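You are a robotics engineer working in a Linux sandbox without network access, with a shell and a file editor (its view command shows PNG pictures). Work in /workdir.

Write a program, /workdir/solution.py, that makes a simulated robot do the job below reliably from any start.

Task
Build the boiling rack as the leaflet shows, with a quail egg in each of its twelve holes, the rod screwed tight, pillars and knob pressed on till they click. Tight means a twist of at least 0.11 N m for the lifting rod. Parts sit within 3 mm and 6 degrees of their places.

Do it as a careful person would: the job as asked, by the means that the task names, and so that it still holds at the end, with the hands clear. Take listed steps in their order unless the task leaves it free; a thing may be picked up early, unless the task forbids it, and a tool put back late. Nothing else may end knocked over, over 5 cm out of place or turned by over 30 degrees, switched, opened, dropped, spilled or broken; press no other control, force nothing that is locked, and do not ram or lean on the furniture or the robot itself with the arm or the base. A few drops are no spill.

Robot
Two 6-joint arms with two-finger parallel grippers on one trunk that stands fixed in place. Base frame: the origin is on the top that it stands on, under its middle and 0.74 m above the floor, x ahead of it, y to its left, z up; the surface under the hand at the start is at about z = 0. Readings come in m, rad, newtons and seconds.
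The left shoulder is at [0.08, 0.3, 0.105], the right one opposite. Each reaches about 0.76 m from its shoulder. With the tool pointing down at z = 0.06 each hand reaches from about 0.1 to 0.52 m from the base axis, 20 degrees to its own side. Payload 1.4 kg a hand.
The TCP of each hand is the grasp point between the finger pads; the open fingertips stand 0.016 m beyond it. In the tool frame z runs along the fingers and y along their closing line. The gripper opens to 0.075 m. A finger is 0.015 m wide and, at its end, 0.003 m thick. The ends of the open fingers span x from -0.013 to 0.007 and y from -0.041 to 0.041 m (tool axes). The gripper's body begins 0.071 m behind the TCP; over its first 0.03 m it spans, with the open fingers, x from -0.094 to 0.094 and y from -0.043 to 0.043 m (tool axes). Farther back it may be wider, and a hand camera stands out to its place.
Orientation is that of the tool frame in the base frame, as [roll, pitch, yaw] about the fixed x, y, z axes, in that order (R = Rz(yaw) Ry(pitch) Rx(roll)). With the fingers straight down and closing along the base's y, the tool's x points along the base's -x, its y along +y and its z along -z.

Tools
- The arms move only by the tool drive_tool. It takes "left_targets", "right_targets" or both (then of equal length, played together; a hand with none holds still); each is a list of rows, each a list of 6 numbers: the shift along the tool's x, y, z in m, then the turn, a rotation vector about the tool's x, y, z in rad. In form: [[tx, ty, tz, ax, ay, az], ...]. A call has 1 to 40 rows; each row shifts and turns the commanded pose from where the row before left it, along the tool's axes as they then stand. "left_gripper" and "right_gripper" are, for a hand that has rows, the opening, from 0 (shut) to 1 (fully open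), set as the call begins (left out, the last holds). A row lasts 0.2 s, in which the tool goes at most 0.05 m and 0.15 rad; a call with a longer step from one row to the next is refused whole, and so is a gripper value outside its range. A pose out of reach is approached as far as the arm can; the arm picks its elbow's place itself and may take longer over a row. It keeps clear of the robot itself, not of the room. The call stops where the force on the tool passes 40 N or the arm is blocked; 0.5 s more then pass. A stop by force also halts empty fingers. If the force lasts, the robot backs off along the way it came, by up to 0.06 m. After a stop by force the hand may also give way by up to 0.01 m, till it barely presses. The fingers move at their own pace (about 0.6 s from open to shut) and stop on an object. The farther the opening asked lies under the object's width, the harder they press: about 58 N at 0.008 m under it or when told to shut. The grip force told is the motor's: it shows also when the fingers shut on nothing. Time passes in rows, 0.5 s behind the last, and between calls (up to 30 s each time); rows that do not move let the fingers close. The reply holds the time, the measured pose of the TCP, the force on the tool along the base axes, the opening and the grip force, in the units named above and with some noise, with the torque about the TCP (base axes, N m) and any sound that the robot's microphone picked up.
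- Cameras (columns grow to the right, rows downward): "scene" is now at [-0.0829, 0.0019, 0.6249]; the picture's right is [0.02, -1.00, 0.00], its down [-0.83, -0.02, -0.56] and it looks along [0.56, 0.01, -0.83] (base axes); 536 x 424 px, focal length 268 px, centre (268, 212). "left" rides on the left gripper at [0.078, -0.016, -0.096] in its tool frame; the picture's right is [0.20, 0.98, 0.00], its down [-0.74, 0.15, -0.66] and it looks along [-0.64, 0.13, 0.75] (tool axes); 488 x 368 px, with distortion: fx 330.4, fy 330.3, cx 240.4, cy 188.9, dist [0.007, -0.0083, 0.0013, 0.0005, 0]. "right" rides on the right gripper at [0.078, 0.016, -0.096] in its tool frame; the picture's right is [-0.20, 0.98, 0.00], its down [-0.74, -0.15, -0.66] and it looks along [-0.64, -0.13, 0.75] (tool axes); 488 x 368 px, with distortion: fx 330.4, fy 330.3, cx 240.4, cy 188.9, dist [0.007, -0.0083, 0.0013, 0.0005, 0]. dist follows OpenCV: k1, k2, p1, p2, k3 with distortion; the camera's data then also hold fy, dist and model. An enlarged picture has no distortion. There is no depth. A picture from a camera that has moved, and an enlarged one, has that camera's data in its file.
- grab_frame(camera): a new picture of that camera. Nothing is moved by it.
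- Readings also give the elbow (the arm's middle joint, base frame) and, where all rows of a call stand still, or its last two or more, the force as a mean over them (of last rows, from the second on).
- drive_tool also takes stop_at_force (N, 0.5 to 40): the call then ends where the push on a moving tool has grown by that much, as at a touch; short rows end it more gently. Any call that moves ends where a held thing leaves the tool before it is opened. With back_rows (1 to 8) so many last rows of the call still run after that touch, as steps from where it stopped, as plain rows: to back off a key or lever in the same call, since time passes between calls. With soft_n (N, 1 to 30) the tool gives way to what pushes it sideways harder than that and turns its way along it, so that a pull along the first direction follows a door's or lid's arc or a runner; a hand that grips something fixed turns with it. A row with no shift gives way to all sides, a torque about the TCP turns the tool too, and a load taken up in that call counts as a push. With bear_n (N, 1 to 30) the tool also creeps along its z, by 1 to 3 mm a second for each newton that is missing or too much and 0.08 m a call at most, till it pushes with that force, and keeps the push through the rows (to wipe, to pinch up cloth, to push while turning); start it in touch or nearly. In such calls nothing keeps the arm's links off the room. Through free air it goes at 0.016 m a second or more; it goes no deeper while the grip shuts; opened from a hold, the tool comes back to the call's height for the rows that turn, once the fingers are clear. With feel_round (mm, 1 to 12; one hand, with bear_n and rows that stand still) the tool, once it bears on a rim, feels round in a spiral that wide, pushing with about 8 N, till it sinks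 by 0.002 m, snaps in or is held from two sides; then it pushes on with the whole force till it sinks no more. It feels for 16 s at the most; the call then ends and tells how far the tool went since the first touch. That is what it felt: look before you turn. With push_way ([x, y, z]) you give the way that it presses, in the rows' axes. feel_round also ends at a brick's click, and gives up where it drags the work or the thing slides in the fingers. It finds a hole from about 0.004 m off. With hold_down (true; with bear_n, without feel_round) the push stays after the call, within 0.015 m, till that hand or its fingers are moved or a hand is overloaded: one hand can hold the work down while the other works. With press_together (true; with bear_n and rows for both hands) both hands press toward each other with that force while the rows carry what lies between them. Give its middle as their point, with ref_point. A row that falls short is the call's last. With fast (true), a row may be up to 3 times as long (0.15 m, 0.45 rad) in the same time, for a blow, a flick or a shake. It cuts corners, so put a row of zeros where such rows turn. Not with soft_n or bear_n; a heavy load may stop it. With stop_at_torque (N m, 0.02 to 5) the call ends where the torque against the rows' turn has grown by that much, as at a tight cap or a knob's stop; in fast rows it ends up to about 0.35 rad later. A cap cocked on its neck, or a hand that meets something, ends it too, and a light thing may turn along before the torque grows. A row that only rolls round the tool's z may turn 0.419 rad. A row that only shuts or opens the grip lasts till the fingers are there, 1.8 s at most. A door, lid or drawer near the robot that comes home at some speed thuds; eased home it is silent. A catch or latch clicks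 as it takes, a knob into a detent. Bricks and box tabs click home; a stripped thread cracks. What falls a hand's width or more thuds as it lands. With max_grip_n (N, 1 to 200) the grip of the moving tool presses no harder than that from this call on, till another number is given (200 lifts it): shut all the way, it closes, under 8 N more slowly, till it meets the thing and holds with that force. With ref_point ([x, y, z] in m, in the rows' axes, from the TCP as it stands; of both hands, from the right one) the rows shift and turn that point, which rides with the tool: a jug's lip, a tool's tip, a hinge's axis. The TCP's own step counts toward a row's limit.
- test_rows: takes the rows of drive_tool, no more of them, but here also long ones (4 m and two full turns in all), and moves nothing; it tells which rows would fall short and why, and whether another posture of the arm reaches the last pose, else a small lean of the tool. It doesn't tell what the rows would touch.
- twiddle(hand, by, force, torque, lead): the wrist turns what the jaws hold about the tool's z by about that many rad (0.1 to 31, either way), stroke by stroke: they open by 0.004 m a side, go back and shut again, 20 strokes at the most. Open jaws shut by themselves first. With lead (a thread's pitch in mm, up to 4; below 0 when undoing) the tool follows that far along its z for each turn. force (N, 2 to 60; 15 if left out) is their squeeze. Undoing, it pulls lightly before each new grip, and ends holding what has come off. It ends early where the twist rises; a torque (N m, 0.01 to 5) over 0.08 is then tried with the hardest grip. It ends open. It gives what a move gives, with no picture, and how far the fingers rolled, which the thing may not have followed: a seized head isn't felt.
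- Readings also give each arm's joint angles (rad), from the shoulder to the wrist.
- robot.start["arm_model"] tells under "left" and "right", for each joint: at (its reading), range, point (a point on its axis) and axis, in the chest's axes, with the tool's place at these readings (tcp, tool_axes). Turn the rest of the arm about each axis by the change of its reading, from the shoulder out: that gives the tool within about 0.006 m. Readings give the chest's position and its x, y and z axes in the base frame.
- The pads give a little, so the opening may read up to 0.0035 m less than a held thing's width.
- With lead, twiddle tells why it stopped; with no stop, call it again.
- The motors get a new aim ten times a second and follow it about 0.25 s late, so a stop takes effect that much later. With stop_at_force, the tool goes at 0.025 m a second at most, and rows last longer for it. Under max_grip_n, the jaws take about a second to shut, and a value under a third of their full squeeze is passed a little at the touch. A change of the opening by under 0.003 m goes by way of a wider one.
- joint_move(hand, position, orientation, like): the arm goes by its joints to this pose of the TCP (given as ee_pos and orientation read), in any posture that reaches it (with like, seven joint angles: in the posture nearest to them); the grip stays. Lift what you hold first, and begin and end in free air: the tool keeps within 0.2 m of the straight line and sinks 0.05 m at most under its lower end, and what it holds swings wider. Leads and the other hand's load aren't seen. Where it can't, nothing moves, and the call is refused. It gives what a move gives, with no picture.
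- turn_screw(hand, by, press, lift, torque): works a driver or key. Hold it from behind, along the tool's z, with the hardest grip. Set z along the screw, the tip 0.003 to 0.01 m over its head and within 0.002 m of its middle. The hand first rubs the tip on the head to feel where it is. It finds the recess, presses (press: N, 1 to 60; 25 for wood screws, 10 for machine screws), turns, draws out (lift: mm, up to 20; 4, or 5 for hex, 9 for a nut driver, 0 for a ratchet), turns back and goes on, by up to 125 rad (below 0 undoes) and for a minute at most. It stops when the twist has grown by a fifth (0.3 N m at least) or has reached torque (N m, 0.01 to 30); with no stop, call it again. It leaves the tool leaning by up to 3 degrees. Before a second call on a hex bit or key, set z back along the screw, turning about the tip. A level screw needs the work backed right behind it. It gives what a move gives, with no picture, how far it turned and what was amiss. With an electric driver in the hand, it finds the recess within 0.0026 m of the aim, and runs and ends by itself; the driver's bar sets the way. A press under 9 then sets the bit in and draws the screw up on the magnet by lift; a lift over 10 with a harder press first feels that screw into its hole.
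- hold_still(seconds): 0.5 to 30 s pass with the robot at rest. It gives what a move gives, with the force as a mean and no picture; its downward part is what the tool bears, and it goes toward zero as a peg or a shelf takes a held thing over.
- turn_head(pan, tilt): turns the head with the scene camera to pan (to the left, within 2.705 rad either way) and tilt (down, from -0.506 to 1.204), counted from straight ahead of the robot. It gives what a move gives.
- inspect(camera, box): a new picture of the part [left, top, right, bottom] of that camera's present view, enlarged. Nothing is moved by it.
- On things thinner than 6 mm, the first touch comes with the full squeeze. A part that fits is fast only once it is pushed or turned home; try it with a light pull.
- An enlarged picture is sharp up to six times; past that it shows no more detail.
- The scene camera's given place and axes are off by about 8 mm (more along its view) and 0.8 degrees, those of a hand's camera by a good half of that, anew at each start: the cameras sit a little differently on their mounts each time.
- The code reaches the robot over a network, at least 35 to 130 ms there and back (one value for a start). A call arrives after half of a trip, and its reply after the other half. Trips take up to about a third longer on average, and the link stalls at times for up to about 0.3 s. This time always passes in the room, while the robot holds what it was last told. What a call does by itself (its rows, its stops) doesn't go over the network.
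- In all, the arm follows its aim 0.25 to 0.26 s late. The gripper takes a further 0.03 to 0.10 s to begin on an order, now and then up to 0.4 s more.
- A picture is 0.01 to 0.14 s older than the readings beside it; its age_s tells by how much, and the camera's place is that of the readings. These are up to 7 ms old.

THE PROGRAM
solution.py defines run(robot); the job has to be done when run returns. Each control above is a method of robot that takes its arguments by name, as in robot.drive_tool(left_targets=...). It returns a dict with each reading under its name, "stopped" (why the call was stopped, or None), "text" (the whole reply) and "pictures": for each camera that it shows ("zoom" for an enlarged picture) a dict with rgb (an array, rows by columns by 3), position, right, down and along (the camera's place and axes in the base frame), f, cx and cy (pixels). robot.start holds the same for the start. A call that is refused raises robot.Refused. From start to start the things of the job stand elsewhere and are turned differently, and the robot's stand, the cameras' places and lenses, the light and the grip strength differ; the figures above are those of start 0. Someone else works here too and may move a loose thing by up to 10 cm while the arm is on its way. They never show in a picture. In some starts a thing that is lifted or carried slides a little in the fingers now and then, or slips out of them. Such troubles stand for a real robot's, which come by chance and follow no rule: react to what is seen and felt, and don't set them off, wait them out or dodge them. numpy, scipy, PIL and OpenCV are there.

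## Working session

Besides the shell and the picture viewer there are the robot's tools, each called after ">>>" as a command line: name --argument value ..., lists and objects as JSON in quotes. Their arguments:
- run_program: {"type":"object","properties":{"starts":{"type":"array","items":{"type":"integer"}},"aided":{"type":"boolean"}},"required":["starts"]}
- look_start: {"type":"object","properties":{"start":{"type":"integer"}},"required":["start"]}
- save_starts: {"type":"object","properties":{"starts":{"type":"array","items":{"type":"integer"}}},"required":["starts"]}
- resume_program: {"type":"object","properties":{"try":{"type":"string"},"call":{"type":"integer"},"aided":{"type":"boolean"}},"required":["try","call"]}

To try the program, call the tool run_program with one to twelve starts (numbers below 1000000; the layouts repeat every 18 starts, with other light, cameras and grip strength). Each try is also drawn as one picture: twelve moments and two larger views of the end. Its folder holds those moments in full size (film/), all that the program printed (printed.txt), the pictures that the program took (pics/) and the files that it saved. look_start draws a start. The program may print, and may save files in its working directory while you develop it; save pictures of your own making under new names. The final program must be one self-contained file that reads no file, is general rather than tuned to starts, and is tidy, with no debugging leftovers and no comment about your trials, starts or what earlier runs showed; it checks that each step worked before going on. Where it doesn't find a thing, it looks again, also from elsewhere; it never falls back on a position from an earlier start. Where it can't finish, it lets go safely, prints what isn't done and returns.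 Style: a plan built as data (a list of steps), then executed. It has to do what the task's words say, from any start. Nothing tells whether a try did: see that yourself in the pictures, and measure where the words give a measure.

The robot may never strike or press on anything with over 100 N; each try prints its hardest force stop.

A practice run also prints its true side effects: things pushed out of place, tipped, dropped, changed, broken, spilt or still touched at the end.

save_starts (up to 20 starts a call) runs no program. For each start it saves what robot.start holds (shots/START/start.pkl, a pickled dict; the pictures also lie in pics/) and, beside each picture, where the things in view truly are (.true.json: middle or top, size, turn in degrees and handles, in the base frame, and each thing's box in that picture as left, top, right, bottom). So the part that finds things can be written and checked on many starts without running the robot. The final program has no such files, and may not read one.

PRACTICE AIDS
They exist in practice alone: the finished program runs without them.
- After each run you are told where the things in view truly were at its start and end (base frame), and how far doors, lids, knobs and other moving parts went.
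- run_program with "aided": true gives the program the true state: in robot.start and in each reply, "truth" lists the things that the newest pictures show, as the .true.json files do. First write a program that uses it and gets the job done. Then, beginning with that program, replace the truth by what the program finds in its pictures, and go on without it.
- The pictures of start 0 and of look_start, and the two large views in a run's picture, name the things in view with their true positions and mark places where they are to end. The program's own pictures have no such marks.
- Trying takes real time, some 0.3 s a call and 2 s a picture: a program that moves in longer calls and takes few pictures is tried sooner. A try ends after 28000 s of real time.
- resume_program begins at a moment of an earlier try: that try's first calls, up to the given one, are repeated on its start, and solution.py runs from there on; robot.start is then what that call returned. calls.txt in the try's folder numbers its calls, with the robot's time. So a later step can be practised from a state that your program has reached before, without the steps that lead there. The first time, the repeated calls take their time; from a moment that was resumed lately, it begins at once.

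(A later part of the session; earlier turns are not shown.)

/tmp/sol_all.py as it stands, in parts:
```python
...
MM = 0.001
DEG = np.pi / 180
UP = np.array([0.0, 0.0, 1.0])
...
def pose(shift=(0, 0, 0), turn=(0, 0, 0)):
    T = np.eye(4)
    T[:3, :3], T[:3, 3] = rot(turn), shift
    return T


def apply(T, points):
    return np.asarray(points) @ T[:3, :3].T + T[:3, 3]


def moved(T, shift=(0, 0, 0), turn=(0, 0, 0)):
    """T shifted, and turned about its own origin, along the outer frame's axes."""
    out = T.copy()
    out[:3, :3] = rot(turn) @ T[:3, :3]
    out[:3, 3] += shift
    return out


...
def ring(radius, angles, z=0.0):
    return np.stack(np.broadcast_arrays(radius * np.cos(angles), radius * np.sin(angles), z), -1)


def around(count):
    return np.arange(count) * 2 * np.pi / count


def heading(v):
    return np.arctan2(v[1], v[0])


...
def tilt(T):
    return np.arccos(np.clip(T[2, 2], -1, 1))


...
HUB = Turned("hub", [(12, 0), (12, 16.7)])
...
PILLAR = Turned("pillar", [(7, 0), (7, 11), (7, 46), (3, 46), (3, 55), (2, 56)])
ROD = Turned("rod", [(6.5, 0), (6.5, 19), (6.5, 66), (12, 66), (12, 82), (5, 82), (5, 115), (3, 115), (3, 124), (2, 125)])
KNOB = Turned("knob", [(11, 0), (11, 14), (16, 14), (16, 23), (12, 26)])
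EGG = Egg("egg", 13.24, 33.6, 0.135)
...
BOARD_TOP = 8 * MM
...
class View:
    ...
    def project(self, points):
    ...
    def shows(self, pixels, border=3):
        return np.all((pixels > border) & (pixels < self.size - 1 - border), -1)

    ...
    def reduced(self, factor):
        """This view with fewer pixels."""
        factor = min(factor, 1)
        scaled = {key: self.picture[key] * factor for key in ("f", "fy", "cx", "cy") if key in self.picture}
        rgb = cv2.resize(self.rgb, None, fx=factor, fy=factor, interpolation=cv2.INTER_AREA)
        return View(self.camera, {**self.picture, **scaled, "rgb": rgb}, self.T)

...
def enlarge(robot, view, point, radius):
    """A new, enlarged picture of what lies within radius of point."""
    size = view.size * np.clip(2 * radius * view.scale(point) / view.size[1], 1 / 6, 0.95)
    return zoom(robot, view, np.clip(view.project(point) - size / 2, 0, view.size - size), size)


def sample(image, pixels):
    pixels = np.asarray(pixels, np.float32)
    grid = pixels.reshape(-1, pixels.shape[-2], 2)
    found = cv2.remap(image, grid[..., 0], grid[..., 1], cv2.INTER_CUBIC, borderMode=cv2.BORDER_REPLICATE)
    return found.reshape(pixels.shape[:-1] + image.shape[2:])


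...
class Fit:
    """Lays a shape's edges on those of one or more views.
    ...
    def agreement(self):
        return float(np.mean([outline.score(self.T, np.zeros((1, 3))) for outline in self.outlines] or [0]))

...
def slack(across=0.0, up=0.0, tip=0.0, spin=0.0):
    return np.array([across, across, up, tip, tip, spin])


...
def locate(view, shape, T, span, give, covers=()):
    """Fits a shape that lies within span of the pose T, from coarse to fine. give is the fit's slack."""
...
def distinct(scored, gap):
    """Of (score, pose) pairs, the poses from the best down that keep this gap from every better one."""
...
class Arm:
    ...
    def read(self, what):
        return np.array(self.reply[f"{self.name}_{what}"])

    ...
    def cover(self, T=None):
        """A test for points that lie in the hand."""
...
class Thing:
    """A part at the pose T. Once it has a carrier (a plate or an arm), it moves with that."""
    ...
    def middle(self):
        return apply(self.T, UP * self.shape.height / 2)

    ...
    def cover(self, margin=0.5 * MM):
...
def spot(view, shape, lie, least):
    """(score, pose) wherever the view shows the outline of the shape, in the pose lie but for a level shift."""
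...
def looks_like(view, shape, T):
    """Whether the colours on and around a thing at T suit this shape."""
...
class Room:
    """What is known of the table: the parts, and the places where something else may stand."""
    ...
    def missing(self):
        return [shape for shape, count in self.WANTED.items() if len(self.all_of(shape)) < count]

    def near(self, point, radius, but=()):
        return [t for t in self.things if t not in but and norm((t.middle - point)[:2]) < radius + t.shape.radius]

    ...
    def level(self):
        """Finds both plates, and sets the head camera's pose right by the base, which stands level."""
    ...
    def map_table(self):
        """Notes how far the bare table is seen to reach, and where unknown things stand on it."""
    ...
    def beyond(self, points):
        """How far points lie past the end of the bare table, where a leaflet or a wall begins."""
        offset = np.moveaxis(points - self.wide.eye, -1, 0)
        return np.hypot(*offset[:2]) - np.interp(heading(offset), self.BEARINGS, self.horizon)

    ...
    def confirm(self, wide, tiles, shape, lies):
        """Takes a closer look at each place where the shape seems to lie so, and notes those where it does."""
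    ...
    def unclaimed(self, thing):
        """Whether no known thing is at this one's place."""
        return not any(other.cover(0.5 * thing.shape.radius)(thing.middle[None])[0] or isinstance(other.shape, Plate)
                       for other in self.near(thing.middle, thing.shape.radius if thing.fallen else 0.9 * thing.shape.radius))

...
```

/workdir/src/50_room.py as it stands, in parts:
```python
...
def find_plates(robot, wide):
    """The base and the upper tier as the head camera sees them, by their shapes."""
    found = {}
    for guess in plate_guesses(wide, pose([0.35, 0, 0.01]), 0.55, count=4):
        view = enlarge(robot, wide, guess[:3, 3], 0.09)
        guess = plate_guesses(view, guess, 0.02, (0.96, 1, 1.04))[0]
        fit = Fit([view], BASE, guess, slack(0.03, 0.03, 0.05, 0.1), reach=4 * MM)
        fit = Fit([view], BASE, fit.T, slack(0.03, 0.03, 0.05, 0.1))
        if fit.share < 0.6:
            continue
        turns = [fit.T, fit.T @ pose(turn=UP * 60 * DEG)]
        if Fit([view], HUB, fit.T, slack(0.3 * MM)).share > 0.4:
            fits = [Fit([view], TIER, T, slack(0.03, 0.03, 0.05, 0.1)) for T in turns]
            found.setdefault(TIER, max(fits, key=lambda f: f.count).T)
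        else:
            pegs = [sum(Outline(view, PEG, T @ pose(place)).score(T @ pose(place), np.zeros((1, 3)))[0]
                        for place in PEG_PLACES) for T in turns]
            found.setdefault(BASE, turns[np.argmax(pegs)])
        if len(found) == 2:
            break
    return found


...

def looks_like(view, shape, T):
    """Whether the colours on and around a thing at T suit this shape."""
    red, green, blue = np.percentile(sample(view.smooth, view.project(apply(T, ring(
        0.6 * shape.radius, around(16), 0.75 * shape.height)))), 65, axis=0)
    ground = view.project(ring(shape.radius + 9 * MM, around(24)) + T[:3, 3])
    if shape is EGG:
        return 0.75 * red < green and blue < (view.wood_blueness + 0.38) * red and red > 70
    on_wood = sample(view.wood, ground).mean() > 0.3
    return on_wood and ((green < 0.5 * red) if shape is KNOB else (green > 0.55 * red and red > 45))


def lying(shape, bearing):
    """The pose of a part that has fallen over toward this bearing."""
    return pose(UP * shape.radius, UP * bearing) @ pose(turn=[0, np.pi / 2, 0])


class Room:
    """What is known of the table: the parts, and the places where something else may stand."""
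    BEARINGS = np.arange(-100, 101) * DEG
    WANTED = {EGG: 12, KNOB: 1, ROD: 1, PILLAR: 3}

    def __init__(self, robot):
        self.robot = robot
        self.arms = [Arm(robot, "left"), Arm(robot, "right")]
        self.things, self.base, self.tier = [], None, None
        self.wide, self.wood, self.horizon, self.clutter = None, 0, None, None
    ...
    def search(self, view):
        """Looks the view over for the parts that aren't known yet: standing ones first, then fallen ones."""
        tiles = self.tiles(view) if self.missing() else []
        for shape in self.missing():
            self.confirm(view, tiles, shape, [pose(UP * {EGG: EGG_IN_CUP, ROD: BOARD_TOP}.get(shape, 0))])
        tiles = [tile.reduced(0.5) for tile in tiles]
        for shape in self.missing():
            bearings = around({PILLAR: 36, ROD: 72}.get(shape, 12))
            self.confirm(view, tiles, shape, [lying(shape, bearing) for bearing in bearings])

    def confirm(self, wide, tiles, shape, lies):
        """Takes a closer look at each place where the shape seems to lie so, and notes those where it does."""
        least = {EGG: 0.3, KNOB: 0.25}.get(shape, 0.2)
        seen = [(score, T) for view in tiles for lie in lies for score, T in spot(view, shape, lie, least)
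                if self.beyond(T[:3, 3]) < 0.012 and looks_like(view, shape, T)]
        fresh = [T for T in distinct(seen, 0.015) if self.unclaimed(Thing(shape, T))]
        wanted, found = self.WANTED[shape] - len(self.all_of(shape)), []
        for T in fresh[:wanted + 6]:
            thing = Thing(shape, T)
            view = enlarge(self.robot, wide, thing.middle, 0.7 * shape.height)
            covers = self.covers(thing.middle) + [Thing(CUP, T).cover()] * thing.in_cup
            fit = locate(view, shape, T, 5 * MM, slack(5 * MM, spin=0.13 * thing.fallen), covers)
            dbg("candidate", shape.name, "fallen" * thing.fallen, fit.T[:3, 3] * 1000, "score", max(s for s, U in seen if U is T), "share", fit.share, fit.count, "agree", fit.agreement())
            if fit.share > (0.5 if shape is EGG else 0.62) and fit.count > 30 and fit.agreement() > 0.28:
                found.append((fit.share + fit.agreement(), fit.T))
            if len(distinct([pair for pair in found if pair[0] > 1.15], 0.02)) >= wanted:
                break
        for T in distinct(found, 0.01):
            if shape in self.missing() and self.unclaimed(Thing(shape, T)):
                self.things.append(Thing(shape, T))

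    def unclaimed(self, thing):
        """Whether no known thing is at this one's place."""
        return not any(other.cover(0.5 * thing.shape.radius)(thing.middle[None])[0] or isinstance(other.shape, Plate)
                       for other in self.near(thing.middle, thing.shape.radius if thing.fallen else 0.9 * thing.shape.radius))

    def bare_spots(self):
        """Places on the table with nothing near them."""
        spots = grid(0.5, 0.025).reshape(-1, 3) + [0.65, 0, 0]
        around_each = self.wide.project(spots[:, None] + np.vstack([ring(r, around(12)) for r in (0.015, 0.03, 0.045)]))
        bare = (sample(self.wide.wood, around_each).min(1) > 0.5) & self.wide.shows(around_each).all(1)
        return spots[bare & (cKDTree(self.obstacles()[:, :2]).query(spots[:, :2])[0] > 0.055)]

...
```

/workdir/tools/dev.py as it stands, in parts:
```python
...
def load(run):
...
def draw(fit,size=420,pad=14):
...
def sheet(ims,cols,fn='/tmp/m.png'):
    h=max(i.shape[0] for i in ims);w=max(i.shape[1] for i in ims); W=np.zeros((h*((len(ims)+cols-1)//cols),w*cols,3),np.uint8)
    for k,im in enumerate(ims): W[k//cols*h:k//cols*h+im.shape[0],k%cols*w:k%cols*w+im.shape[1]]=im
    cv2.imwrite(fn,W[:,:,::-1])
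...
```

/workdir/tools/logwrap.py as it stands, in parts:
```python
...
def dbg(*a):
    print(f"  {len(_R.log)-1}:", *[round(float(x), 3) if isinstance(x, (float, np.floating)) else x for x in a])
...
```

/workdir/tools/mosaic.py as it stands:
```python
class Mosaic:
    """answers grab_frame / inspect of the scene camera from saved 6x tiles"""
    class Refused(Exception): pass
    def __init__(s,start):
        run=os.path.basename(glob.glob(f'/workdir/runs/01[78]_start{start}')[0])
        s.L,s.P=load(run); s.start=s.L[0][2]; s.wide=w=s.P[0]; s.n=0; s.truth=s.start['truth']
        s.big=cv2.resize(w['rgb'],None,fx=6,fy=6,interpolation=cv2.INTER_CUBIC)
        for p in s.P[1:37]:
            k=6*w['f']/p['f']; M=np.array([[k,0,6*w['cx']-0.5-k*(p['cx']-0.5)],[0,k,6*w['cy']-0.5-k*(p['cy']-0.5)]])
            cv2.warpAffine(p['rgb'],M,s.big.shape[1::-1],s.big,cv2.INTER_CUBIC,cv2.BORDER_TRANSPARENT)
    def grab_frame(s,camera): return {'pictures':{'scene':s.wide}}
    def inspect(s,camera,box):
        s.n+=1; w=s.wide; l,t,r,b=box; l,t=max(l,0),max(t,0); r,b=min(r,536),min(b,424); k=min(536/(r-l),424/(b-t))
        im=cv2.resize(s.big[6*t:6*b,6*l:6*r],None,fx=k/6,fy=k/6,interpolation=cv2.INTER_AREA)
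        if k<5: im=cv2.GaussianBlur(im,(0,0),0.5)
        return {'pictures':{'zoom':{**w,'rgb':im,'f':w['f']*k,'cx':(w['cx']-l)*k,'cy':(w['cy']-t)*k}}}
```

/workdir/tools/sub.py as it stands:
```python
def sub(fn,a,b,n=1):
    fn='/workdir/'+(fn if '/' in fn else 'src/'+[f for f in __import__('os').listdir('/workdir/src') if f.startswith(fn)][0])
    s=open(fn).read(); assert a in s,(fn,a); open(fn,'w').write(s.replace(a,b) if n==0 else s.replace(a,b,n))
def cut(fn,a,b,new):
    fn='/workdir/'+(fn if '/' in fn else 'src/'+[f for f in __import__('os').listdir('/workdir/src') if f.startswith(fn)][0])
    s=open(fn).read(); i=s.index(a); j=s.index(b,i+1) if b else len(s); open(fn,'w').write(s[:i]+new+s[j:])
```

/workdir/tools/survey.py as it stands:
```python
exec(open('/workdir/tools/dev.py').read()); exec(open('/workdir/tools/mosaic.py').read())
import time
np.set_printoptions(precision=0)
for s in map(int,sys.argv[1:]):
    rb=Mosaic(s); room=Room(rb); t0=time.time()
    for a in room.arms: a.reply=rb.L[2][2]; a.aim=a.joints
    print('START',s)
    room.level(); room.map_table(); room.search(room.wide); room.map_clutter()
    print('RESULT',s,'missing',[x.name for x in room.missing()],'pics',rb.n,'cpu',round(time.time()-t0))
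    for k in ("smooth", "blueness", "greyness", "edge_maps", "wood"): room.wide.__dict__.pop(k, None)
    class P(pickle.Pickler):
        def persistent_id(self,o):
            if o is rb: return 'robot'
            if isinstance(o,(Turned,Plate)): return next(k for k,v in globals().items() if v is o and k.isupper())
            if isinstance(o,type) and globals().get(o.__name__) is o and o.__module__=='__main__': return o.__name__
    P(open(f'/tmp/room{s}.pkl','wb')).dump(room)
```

View /tmp/m.png

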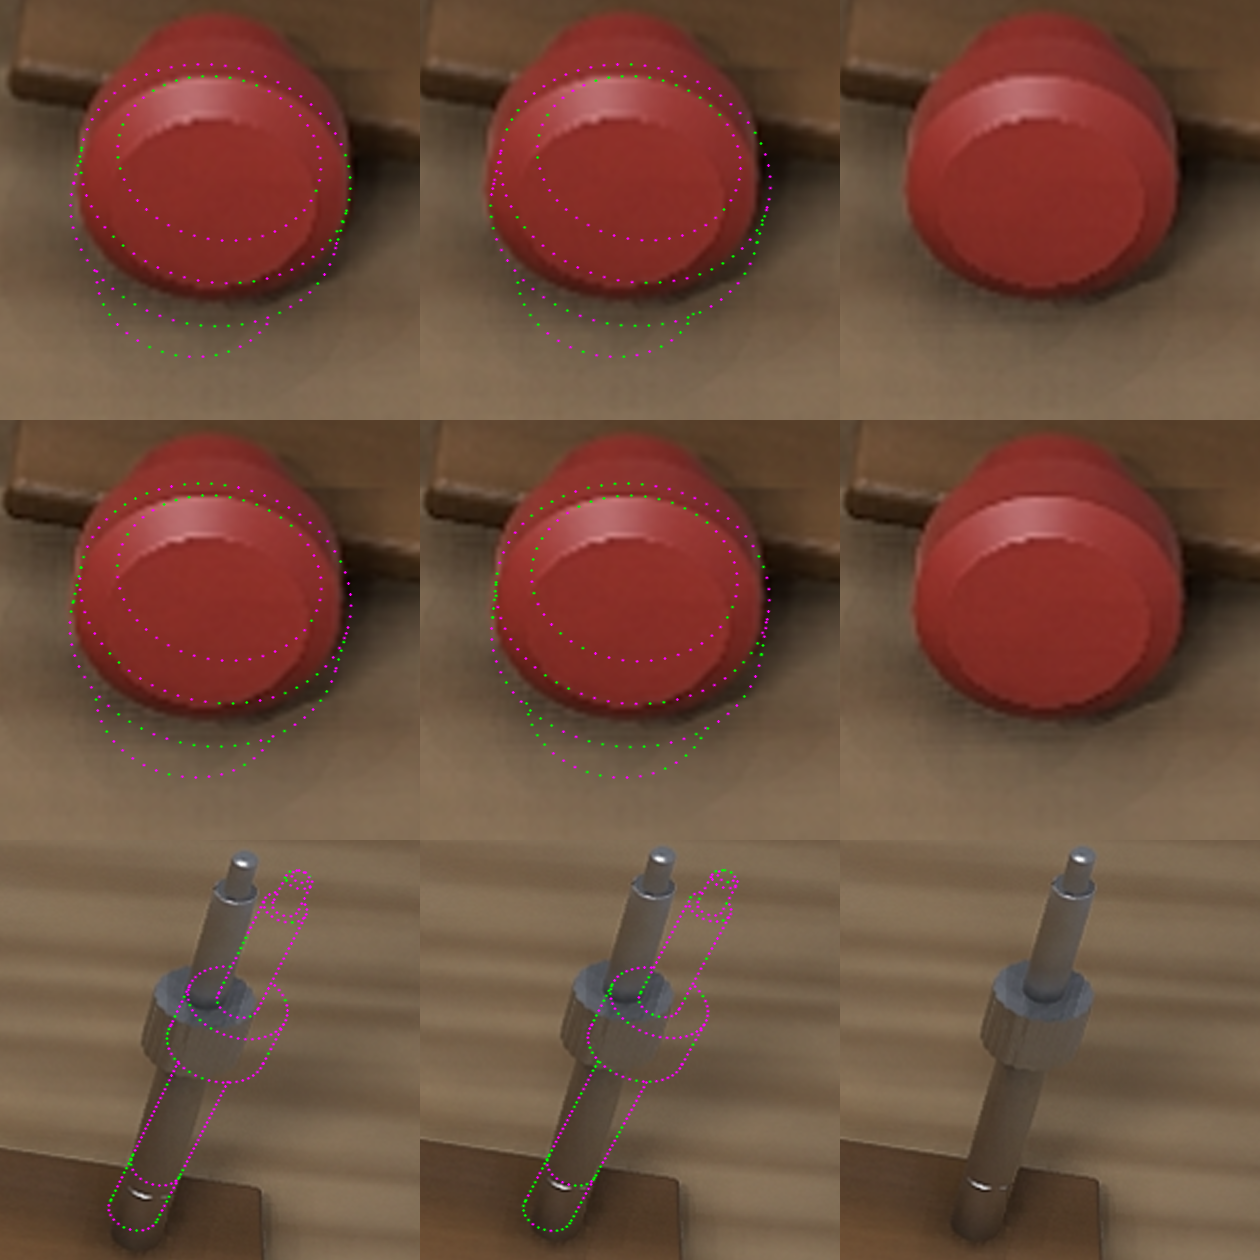

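```bash
cd /workdir && export OMP_NUM_THREADS=1 && ls runs/017_start26 runs/018_start26 2>/dev/null; ls shots/8/pics; cat > /tmp/d3.py <<'E'
exec(open('/workdir/tools/dev.py').read()); exec(open('/workdir/tools/mosaic.py').read())
import json
ims=[]
for f in glob.glob('/workdir/shots/8/pics/*right.png')+glob.glob('/workdir/runs/01?_start26/pics/000_right.png'):
    ims.append(cv2.resize(cv2.imread(f)[:,:,::-1],None,fx=1.5,fy=1.5,interpolation=cv2.INTER_CUBIC))
for f in glob.glob('/workdir/shots/8/pics/*scene.png')+glob.glob('/workdir/runs/01?_start26/pics/000_scene.png'):
    ims.append(cv2.resize(cv2.imread(f)[120:260,240:420,::-1],None,fx=4,fy=4,interpolation=cv2.INTER_CUBIC))
sheet(ims,2)
for s in range(18):
  seen={}
  for f in glob.glob(f'/workdir/shots/{s}/pics/*.true.json'):
    T=json.load(open(f)); T=T if isinstance(T,list) else T['things']
    for t in T:
        if any(k in t['name'] for k in ('knob','rod','pillar')): seen[t['name']]=(t.get('tilt'),t.get('foot_top_z'))
  print(s,seen)
E
python3 /tmp/d3.py
```

```text
runs/017_start26:
calls.txt
film
film.png
log.pkl
pics
printed.txt
solution.py
000_left.json
000_left.png
000_left.true.json
000_right.json
000_right.png
000_right.true.json
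000_scene.json
000_scene.png
000_scene.true.json
0 {'rack pillar': (0, [0.008, 0.064])}
1 {'rack pillar': (90, [-0.002, 0.015])}
2 {'rack pillar': (0, [0.0, 0.056])}
3 {'rack pillar': (0, [0.0, 0.056])}
4 {'rack pillar': (0, [0.0, 0.056])}
5 {'rack pillar': (0, [0.0, 0.056])}
6 {'rack pillar': (0, [0.0, 0.056])}
7 {'rack pillar': (0, [0.0, 0.056])}
8 {'rack pillar': (0, [0.0, 0.056])}
9 {'rack pillar': (0, [0.0, 0.056])}
10 {'rack pillar': (0, [0.0, 0.056])}
11 {'rack pillar': (0, [0.0, 0.056])}
12 {'rack pillar': (0, [0.0, 0.056])}
13 {'rack pillar': (0, [0.0, 0.056])}
14 {'rack pillar': (0, [0.0, 0.056])}
15 {'rack pillar': (0, [0.0, 0.056])}
16 {'rack pillar': (0, [0.0, 0.056])}
17 {'rack pillar': (0, [0.0, 0.056])}
```

View /tmp/m.png

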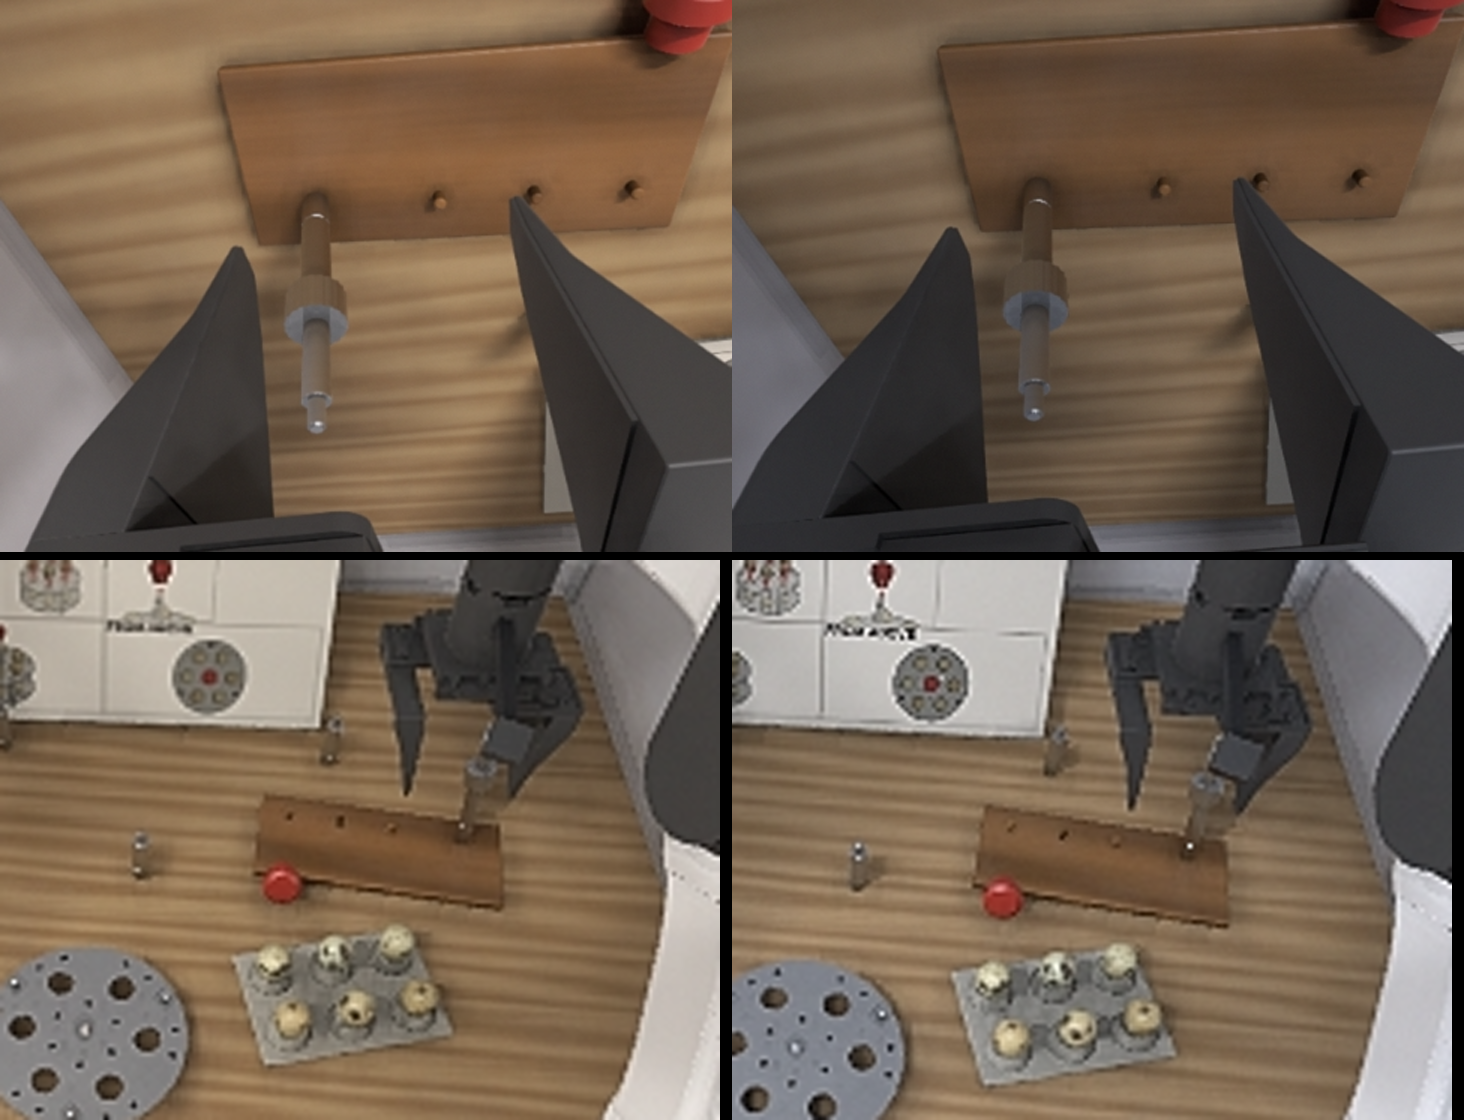

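```bash
cd /workdir && export OMP_NUM_THREADS=1 && (python3 tools/survey.py 23 > /tmp/s23.txt & python3 tools/survey.py 27 > /tmp/s27.txt; wait; grep -h "egg\|RESULT" /tmp/s23.txt /tmp/s27.txt | cut -c1-110)
```

```text
   candidate egg  [159. -45.   6.] score 0.588 share 0.577 30 agree 0.456
   candidate egg  [ 183. -478.    6.] score 0.553 share 1.0 36 agree 0.619
   candidate egg  [ 173. -429.    6.] score 0.527 share 0.897 35 agree 0.595
   candidate egg  [ 242. -518.    6.] score 0.52 share 0.875 28 agree 0.512
   candidate egg  [ 175. -114.    6.] score 0.504 share 0.84 42 agree 0.486
   candidate egg  [133. -87.   6.] score 0.477 share 0.885 46 agree 0.503
   candidate egg  [ 106. -129.    6.] score 0.474 share 0.942 49 agree 0.575
   candidate egg  [ 193. -527.    6.] score 0.466 share 0.941 32 agree 0.541
   candidate egg  [ 222. -419.    6.] score 0.463 share 0.838 31 agree 0.416
   candidate egg  [ 232. -469.    6.] score 0.455 share 0.824 28 agree 0.405
   candidate egg  [ 149. -156.    6.] score 0.448 share 0.64 32 agree 0.42
   candidate egg  [202. -71.   6.] score 0.433 share 0.796 39 agree 0.481
   candidate egg  [134. 352.   6.] score 0.308 share 0.302 16 agree 0.229
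   candidate egg  [ 225. -454.    6.] score 0.302 share 0.486 17 agree 0.154
   candidate egg fallen [183. -47.  13.] score 0.539 share 0.608 31 agree 0.369
   candidate egg fallen [146. -37.  13.] score 0.527 share 0.547 29 agree 0.403
   candidate egg fallen [ 238. -511.   13.] score 0.522 share 0.905 38 agree 0.541
   candidate egg fallen [ 256. -543.   13.] score 0.49 share 0.707 29 agree 0.504
   candidate egg fallen [ 224. -464.   13.] score 0.47 share 0.791 34 agree 0.49
   candidate egg fallen [150. -61.  13.] score 0.47 share 0.528 28 agree 0.393
   candidate egg fallen [ 253. -488.   13.] score 0.461 share 0.762 32 agree 0.504
RESULT 23 missing ['rod'] pics 60 cpu 64
   candidate egg  [183. 168.   6.] score 0.578 share 1.0 55 agree 0.598
   candidate egg  [166. 121.   6.] score 0.546 share 0.839 47 agree 0.549
   candidate egg  [ 254. -270.    6.] score 0.535 share 0.822 37 agree 0.573
   candidate egg  [213. 104.   6.] score 0.531 share 0.698 37 agree 0.525
   candidate egg  [ 304. -270.    6.] score 0.513 share 0.857 36 agree 0.456
   candidate egg  [ 254. -220.    6.] score 0.508 share 0.875 42 agree 0.554
   candidate egg  [200. 215.   6.] score 0.508 share 0.855 47 agree 0.579
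   candidate egg  [230. 151.   6.] score 0.496 share 0.736 39 agree 0.467
   candidate egg  [ 303. -320.    6.] score 0.489 share 0.744 29 agree 0.513
   candidate egg  [246. 198.   6.] score 0.465 share 0.88 44 agree 0.548
   candidate egg  [ 254. -320.    6.] score 0.459 share 0.86 37 agree 0.53
   candidate egg  [ 304. -220.    6.] score 0.45 share 0.767 33 agree 0.459
   candidate egg fallen [ 299. -312.   13.] score 0.536 share 0.571 28 agree 0.458
   candidate egg fallen [ 324. -336.   13.] score 0.485 share 0.771 37 agree 0.459
RESULT 27 missing [] pics 33 cpu 17
```

```bash
cd /workdir && export OMP_NUM_THREADS=1 && python3 - <<'E'
exec(open('/workdir/tools/sub.py').read())
cut('50','def looks_like','class Room','''def looks_like(view, shape, T):
    """Whether the colours on and around a thing at T suit this shape."""
    body = view.project(apply(T, ring(0.6 * shape.radius, around(16), 0.75 * shape.height)))
    red, green, blue = np.percentile(sample(view.smooth, body), 65, axis=0)
    if shape is EGG:
        return 0.75 * red < green and blue < (view.wood_blueness + 0.38) * red and red > 70
    on_wood = sample(view.wood, view.project(ring(shape.radius + 9 * MM, around(24)) + T[:3, 3])).mean() > 0.3
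    if shape is KNOB:
        return on_wood and green < 0.5 * red
    spine = view.project(apply(T, np.outer(np.linspace(0.1, 0.8, 8), UP * shape.height)))
    grey = np.median(sample(view.blueness, spine)) > view.wood_blueness + 0.12
    return on_wood and green > 0.55 * red and red > 45 and (grey or tilt(T) < 1)  # upright metal mirrors the wood


def tipped(shape, bearing, angle):
    """The pose of a part on the table that is tipped by this angle toward this bearing."""
    T = pose(turn=UP * bearing) @ pose(turn=[0, angle, 0])
    return moved(T, -UP * apply(T, shape.cloud)[:, 2].min())


def lying(shape, bearing):
    return tipped(shape, bearing, {KNOB: 70.4, ROD: 85.2}.get(shape, 90) * DEG)


''')
cut('50','        tiles = [tile.reduced(0.5)','    def confirm','''        if ROD in self.missing():
            self.confirm(view, tiles, ROD, [pose(UP * BOARD_TOP, turn) for angle in (5, 10)
                                            for turn in ring(angle * DEG, around(angle + 2))])
        tiles = [tile.reduced(0.7) for tile in tiles]
        for shape in self.missing():
            bearings = around({PILLAR: 36, ROD: 72}.get(shape, 18))
            self.confirm(view, tiles, shape, [lying(shape, bearing) for bearing in bearings])

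''')
sub('50','''slack(5 * MM, spin=0.13 * thing.fallen), covers)''','''slack(5 * MM, 0, 0.05 * (shape is ROD), 0.17 * thing.fallen), covers)''')
sub('50','fit.count > 30 and','fit.count > 20 and')
sub('50','''"fallen" * thing.fallen, fit.T[:3, 3] * 1000,''','''tilt(fit.T) / DEG, heading(fit.T[:, 2]) / DEG, fit.T[:3, 3] * 1000,''')
sub('50','''if Fit([view], HUB, fit.T, slack(0.3 * MM)).share > 0.4:''','''if Fit([view], HUB, fit.T, slack(0.3 * MM)).agreement() > 0.33:''')
sub('50','''        turns = [fit.T, fit.T @''','''        dbg("plate", fit.share, Fit([view], HUB, fit.T, slack(0.3 * MM)).agreement())
        turns = [fit.T, fit.T @''')
E
(python3 tools/survey.py 19 26 > /tmp/s23.txt & python3 tools/survey.py 34 28 > /tmp/s27.txt; wait; grep -hv "egg 0" /tmp/s23.txt /tmp/s27.txt | cut -c1-120)
```

```text
START 19
   plate 0.988 0.551
   plate 1.0 -0.057
   candidate knob 0.0 126.597 [ 338. -226.   -0.] score 0.564 share 0.856 131 agree 0.523
   candidate rod 0.117 75.777 [ 467. -350.    8.] score 0.375 share 0.889 209 agree 0.406
   candidate pillar 0.0 158.029 [ 416. -452.   -0.] score 0.402 share 0.828 101 agree 0.435
   candidate pillar 0.0 -126.461 [184. -32.  -0.] score 0.388 share 0.735 108 agree 0.426
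   candidate pillar 0.0 -106.615 [ -8. -56.   0.] score 0.281 share 0.418 74 agree 0.217
   candidate pillar 0.0 133.087 [384. 346.  -0.] score 0.273 share 0.465 60 agree 0.247
   candidate pillar 0.0 123.716 [391. 352.  -0.] score 0.263 share 0.512 66 agree 0.255
   candidate pillar 0.0 133.032 [325. 347.  -0.] score 0.243 share 0.25 35 agree 0.238
   candidate pillar 0.0 0.0 [ 489. -364.    0.] score 0.243 share 0.0 0 agree 0.0
   candidate pillar 0.0 -161.442 [274. 564.  -0.] score 0.235 share 0.308 44 agree 0.219
   candidate pillar 0.0 104.651 [238.  95.   0.] score 0.227 share 0.376 50 agree 0.208
   candidate pillar 90.0 71.409 [552. 593.   7.] score 0.327 share 0.475 48 agree 0.201
   candidate pillar 90.0 65.632 [275. 571.   7.] score 0.324 share 0.342 41 agree 0.228
   candidate pillar 90.0 -119.814 [297. 613.   7.] score 0.305 share 0.352 50 agree 0.224
   candidate pillar 90.0 87.234 [433. 423.   7.] score 0.297 share 0.211 23 agree 0.17
   candidate pillar 90.0 70.028 [274. 544.   7.] score 0.294 share 0.372 45 agree 0.212
   candidate pillar 90.0 -106.918 [288. 596.   7.] score 0.285 share 0.389 56 agree 0.279
   candidate pillar 90.0 76.244 [262. 516.   7.] score 0.277 share 0.363 45 agree 0.257
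RESULT 19 missing ['pillar'] pics 44 cpu 34
START 26
   plate 0.972 -0.009
   plate 0.977 0.579
   candidate knob 0.0 -141.789 [356. -94.   0.] score 0.346 share 0.335 57 agree 0.318
   candidate rod 0.711 126.428 [387. 501.   8.] score 0.239 share 0.273 74 agree 0.175
   candidate rod 1.32 104.415 [257. 416.   8.] score 0.233 share 0.283 85 agree 0.187
   candidate rod 0.393 115.309 [233. -76.   8.] score 0.22 share 0.386 114 agree 0.156
   candidate rod 0.517 -172.067 [438. 492.   8.] score 0.214 share 0.356 93 agree 0.191
   candidate rod 0.965 80.635 [399. 513.   8.] score 0.21 share 0.272 73 agree 0.166
   candidate rod 2.176 -4.187 [-18. 504.   8.] score 0.204 share 0.144 48 agree 0.138
   candidate rod 0.684 68.856 [329. 450.   8.] score 0.203 share 0.294 83 agree 0.12
   candidate pillar 0.0 133.387 [ 521. -145.   -0.] score 0.415 share 0.875 112 agree 0.426
   candidate pillar 0.0 -125.434 [378.  24.  -0.] score 0.399 share 0.866 123 agree 0.427
   candidate pillar 0.0 -172.701 [526. 163.  -0.] score 0.336 share 0.881 111 agree 0.356
   candidate rod 8.683 33.388 [ 424. -255.    8.] score 0.387 share 0.911 246 agree 0.432
   candidate knob 70.4 174.325 [378. -97.  10.] score 0.475 share 0.849 141 agree 0.538
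RESULT 26 missing [] pics 39 cpu 84
START 34
   plate 0.935 0.046
   plate 0.993 0.504
   candidate knob 0.0 101.968 [ 456. -276.   -0.] score 0.513 share 0.837 149 agree 0.53
   candidate rod 0.099 -48.246 [ 510. -190.    8.] score 0.331 share 0.894 244 agree 0.419
   candidate pillar 0.0 -110.746 [381. -15.  -0.] score 0.446 share 0.864 127 agree 0.408
   candidate pillar 0.0 147.794 [ 198. -104.   -0.] score 0.374 share 0.887 157 agree 0.402
   candidate pillar 0.0 -68.143 [-3. 46.  0.] score 0.304 share 0.486 101 agree 0.292
   candidate pillar 0.0 -83.077 [14. 43. -0.] score 0.237 share 0.439 90 agree 0.215
   candidate pillar 0.0 149.307 [288. 696.   0.] score 0.235 share 0.378 54 agree 0.223
   candidate pillar 0.0 -115.877 [ -2. -37.   0.] score 0.23 share 0.396 84 agree 0.07
   candidate pillar 0.0 132.253 [443. 497.  -0.] score 0.23 share 0.439 58 agree 0.217
   candidate pillar 0.0 90.613 [-38.  23.  -0.] score 0.228 share 0.516 111 agree 0.19
   candidate pillar 0.0 -115.05 [ 594. -221.   -0.] score 0.224 share 0.514 18 agree 0.311
   candidate pillar 90.0 24.702 [564. 564.   7.] score 0.346 share 0.426 43 agree 0.267
   candidate pillar 90.0 -175.151 [442. -31.   7.] score 0.338 share 0.866 123 agree 0.491
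RESULT 34 missing [] pics 39 cpu 36
START 28
   plate 0.988 0.158
   plate 0.988 0.59
   candidate knob 0.0 33.558 [  43. -116.   -0.] score 0.51 share 0.938 213 agree 0.496
   candidate rod 0.132 162.18 [ 419. -210.    8.] score 0.438 share 0.864 287 agree 0.473
   candidate pillar 0.0 153.718 [ 481. -128.   -0.] score 0.469 share 0.852 138 agree 0.521
   candidate pillar 0.0 141.283 [468.  45.  -0.] score 0.422 share 0.871 142 agree 0.456
   candidate pillar 0.0 159.605 [ 498. -223.   -0.] score 0.366 share 0.82 114 agree 0.476
RESULT 28 missing [] pics 31 cpu 11
```

```bash
cd /workdir && export OMP_NUM_THREADS=1 && python3 - <<'E'
exec(open('/workdir/tools/sub.py').read())
sub('50','fresh[:wanted + 6]','fresh[:wanted + 8 + len(lies) // 2]')
sub('50','''            if fit.share > (0.5 if shape is EGG else 0.62) and fit.count > 20 and fit.agreement() > 0.28:
                found.append((fit.share + fit.agreement(), fit.T))
            if len(distinct([pair for pair in found if pair[0] > 1.15], 0.02)) >= wanted:
                break
''','''            merit = fit.share + fit.agreement()
            if merit > (0.85 if shape is EGG else 0.98) and fit.count > (20 if shape is EGG else 45):
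                found.append((merit, fit.T))
            if len(distinct([pair for pair in found if pair[0] > 1.15], 0.02)) >= wanted:
                break
''')
cut('50','    def unclaimed','    def bare_spots','''    def unclaimed(self, thing):
        """Whether neither a known thing nor one of the robot's posts is at this one's place."""
        posts = np.array([np.zeros(3)] + [arm.points[0] for arm in self.arms])
        return norm((posts - thing.middle)[:, :2], axis=1).min() > 0.07 and not any(
            isinstance(other.shape, Plate) or other.cover(0.5 * thing.shape.radius)(thing.middle[None])[0]
            for other in self.near(thing.middle, 0.9 * thing.shape.radius))

''')
E
(python3 tools/survey.py 19 23 27 29 30 31 18 20 21 > /tmp/s23.txt & python3 tools/survey.py 32 33 35 22 24 25 26 28 34 > /tmp/s27.txt; wait; cat /tmp/s23.txt /tmp/s27.txt | awk '/RESULT/{print} /plate/{printf "hub %s ", $3} /candidate/{m=$(NF-3)+$NF; if ((m>0.8 && m<1.15) || ($3>3 && m>0.8)) print}' | cut -c1-120)
```

```text
hub 0.551 hub -0.057 RESULT 19 missing ['pillar'] pics 66 cpu 44
hub -0.041 hub 0.597    candidate egg 0.0 147.678 [159. -45.   6.] score 0.588 share 0.577 30 agree 0.456
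   candidate egg 0.0 173.507 [ 149. -156.    6.] score 0.448 share 0.64 32 agree 0.42
   candidate pillar 0.0 -162.643 [ 348. -491.   -0.] score 0.268 share 0.718 79 agree 0.294
RESULT 23 missing ['rod'] pics 109 cpu 173
hub 0.606 hub 0.018 RESULT 27 missing [] pics 31 cpu 12
hub 0.595 hub -0.021    candidate egg 0.0 -173.965 [210. -94.   6.] score 0.476 share 0.679 38 agree 0.463
RESULT 29 missing [] pics 32 cpu 14
hub 0.538 hub -0.001 RESULT 30 missing [] pics 31 cpu 14
hub -0.0 hub 0.546 RESULT 31 missing [] pics 31 cpu 15
hub 0.577 hub -0.006 RESULT 18 missing [] pics 31 cpu 13
hub 0.002 hub 0.609    candidate pillar 0.0 157.167 [228. -10.  -0.] score 0.417 share 0.714 130 agree 0.411
RESULT 20 missing [] pics 39 cpu 15
hub 0.581 hub 0.044 RESULT 21 missing [] pics 31 cpu 13
hub 0.535 hub 0.014 RESULT 32 missing [] pics 31 cpu 13
hub 0.007 hub 0.51    candidate egg 0.0 146.755 [ 252. -209.    6.] score 0.48 share 0.613 38 agree 0.425
RESULT 33 missing [] pics 31 cpu 13
hub 0.559 hub -0.016 RESULT 35 missing [] pics 35 cpu 15
hub 0.602 hub -0.01 RESULT 22 missing [] pics 31 cpu 12
hub 0.032 hub 0.537 RESULT 24 missing [] pics 31 cpu 12
hub -0.004 hub 0.505 RESULT 25 missing [] pics 31 cpu 12
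hub -0.009 hub 0.579    candidate rod 8.683 33.388 [ 424. -255.    8.] score 0.387 share 0.911 246 agree 0.432
   candidate knob 70.4 174.325 [378. -97.  10.] score 0.475 share 0.849 141 agree 0.538
RESULT 26 missing [] pics 41 cpu 84
hub 0.158 hub 0.59 RESULT 28 missing [] pics 31 cpu 13
hub 0.046 hub 0.504    candidate pillar 0.0 -115.05 [ 594. -221.   -0.] score 0.224 share 0.514 18 agree 0.311
   candidate pillar 90.0 -175.151 [442. -31.   7.] score 0.338 share 0.866 123 agree 0.491
RESULT 34 missing [] pics 41 cpu 34
```

```bash
cd /workdir && export OMP_NUM_THREADS=1 && cat > /tmp/d2.py <<'E'
exec(open('/workdir/tools/dev.py').read()); exec(open('/workdir/tools/mosaic.py').read())
np.set_printoptions(precision=2)
rb=Mosaic(19); room=Room(rb)
for a in room.arms: a.reply=rb.L[2][2]; a.aim=a.joints
room.level(); room.map_table()
t=[t for t in rb.truth if 'pillar' in t['name'] and t.get('tilt')][0]; print(t); c=np.array(t['centre'])
tiles=room.tiles(room.wide); ims=[]
for v in tiles:
    if v.shows(v.project(c),20):
      for k in (1,0.7):
        w=v.reduced(k)
        L=sorted([(float(a),b,T) for b in around(36) for a,T in spot(w,PILLAR,lying(PILLAR,b),0.1) if norm(Thing(PILLAR,T).middle-c)<0.03],key=lambda x:-x[0])[:4]
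        for a,b,T in L:
            spine = w.project(apply(T, np.outer(np.linspace(0.1, 0.8, 8), UP * PILLAR.height)))
            print(k,round(a,2),round(b/DEG),T[:3,3]*1000,looks_like(w,PILLAR,T),np.median(sample(w.blueness, spine))-w.wood_blueness,room.unclaimed(Thing(PILLAR,T)))
      ims.append(v.rgb)
T=L[0][2]; view=enlarge(rb,room.wide,Thing(PILLAR,T).middle,0.04)
fit=locate(view,PILLAR,T,5*MM,slack(5*MM,0,0,.17)); print(fit.share,fit.agreement()); ims+=draw(fit)
sheet(ims,3)
E
python3 /tmp/d2.py
```

```text
   plate 0.988 0.551
   plate 1.0 -0.057
{'name': 'rack pillar', 'centre': [0.452, -0.121, 0.007], 'size': [0.014, 0.014, 0.056], 'yaw': -180.0, 'tilt': 90, 'foot_top_z': [-0.002, 0.015]}
1 0.25 90 [ 444.02 -165.82    7.  ] True 0.3428439 True
1 0.24 270 [ 447.64 -108.62    7.  ] True 0.41632563 True
1 0.23 80 [ 438.02 -165.22    7.  ] True 0.27661276 True
1 0.22 270 [ 447.33 -120.9     7.  ] True 0.41642314 True
0.7 0.24 90 [ 440.37 -165.31    7.  ] True 0.1839447 True
0.7 0.23 270 [ 440.8 -119.4    7. ] True 0.20354545 True
0.7 0.23 70 [ 429.32 -162.15    7.  ] False 0.067442596 True
0.7 0.22 270 [ 447.   -109.09    7.  ] True 0.4096582 True
1 0.26 90 [ 444.39 -165.88    7.  ] True 0.3426665 True
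1 0.21 270 [ 453.85 -108.69    7.  ] True 0.31198084 True
1 0.2 270 [ 444.5  -109.01    7.  ] True 0.34813184 True
1 0.2 270 [ 454.69 -121.21    7.  ] True 0.27249378 True
0.7 0.24 250 [ 455.47 -123.17    7.  ] True 0.3440982 True
0.7 0.24 90 [ 440.74 -165.37    7.  ] True 0.18903065 True
0.7 0.22 70 [ 439.14 -166.18    7.  ] True 0.36606932 True
0.7 0.22 300 [ 430.27 -124.97    7.  ] True 0.28300905 True
0.29245283018867924 0.14562681317329407
```

View /tmp/m.png

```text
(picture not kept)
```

```bash
cd /workdir && export OMP_NUM_THREADS=1 && cat > /tmp/d2.py <<'E'
exec(open('/workdir/tools/dev.py').read()); exec(open('/workdir/tools/mosaic.py').read())
np.set_printoptions(precision=2)
rb=Mosaic(19); room=Room(rb)
for a in room.arms: a.reply=rb.L[2][2]; a.aim=a.joints
room.level(); room.map_table()
c=np.array([.446,-.137,.007])
def maps(fine):
    gx, gy = cv2.Sobel(fine, -1, 1, 0) / 8, cv2.Sobel(fine, -1, 0, 1) / 8
    across = np.array([abs(gx * np.float32(np.cos(a)) + gy * np.float32(np.sin(a))) for a in around(16)[:8]])
    lengthwise = np.roll(across, 4, 0)
    return (across - lengthwise) / (across + lengthwise + 0.02)
tiles=[t.reduced(.7) for t in room.tiles(room.wide)]; ims=[]
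for w in tiles:
    f=np.log(w.smooth+25); w.edge_maps=maps(cv2.GaussianBlur(f[...,2]-f[...,0],(0,0),0.7)*0.5)
L=[(float(a),T) for w in tiles for b in around(36) for a,T in spot(w,PILLAR,lying(PILLAR,b),0.2) if room.beyond(T[:3,3])<.012 and looks_like(w,PILLAR,T)]
for T in [T for T in distinct(L,.015) if room.unclaimed(Thing(PILLAR,T))][:8]:
    view=enlarge(rb,room.wide,Thing(PILLAR,T).middle,0.04)
    fit=locate(view,PILLAR,T,5*MM,slack(5*MM,0,0,.17)); print(round(max(a for a,U in L if U is T),2),T[:3,3]*1000,round(heading(T[:,2])/DEG),round(fit.share,2),round(fit.agreement(),2)); ims+=draw(fit,300)
sheet(ims,4)
E
python3 /tmp/d2.py
```

```text
   plate 0.988 0.551
   plate 1.0 -0.057
0.27 [272.29 544.65   7.  ] 80 0.44 0.26
0.25 [286.43 611.67   7.  ] -90 0.26 0.22
0.24 [562.59 374.77   7.  ] 90 0.39 0.25
0.24 [ 447.   -165.09    7.  ] 90 0.73 0.31
0.23 [434.83 425.47   7.  ] 80 0.23 0.24
0.23 [279.8  590.84   7.  ] -100 0.41 0.27
0.22 [ 568.42 -411.58    7.  ] -30 0.39 0.15
0.22 [562.99 419.36   7.  ] -90 0.51 0.24
```

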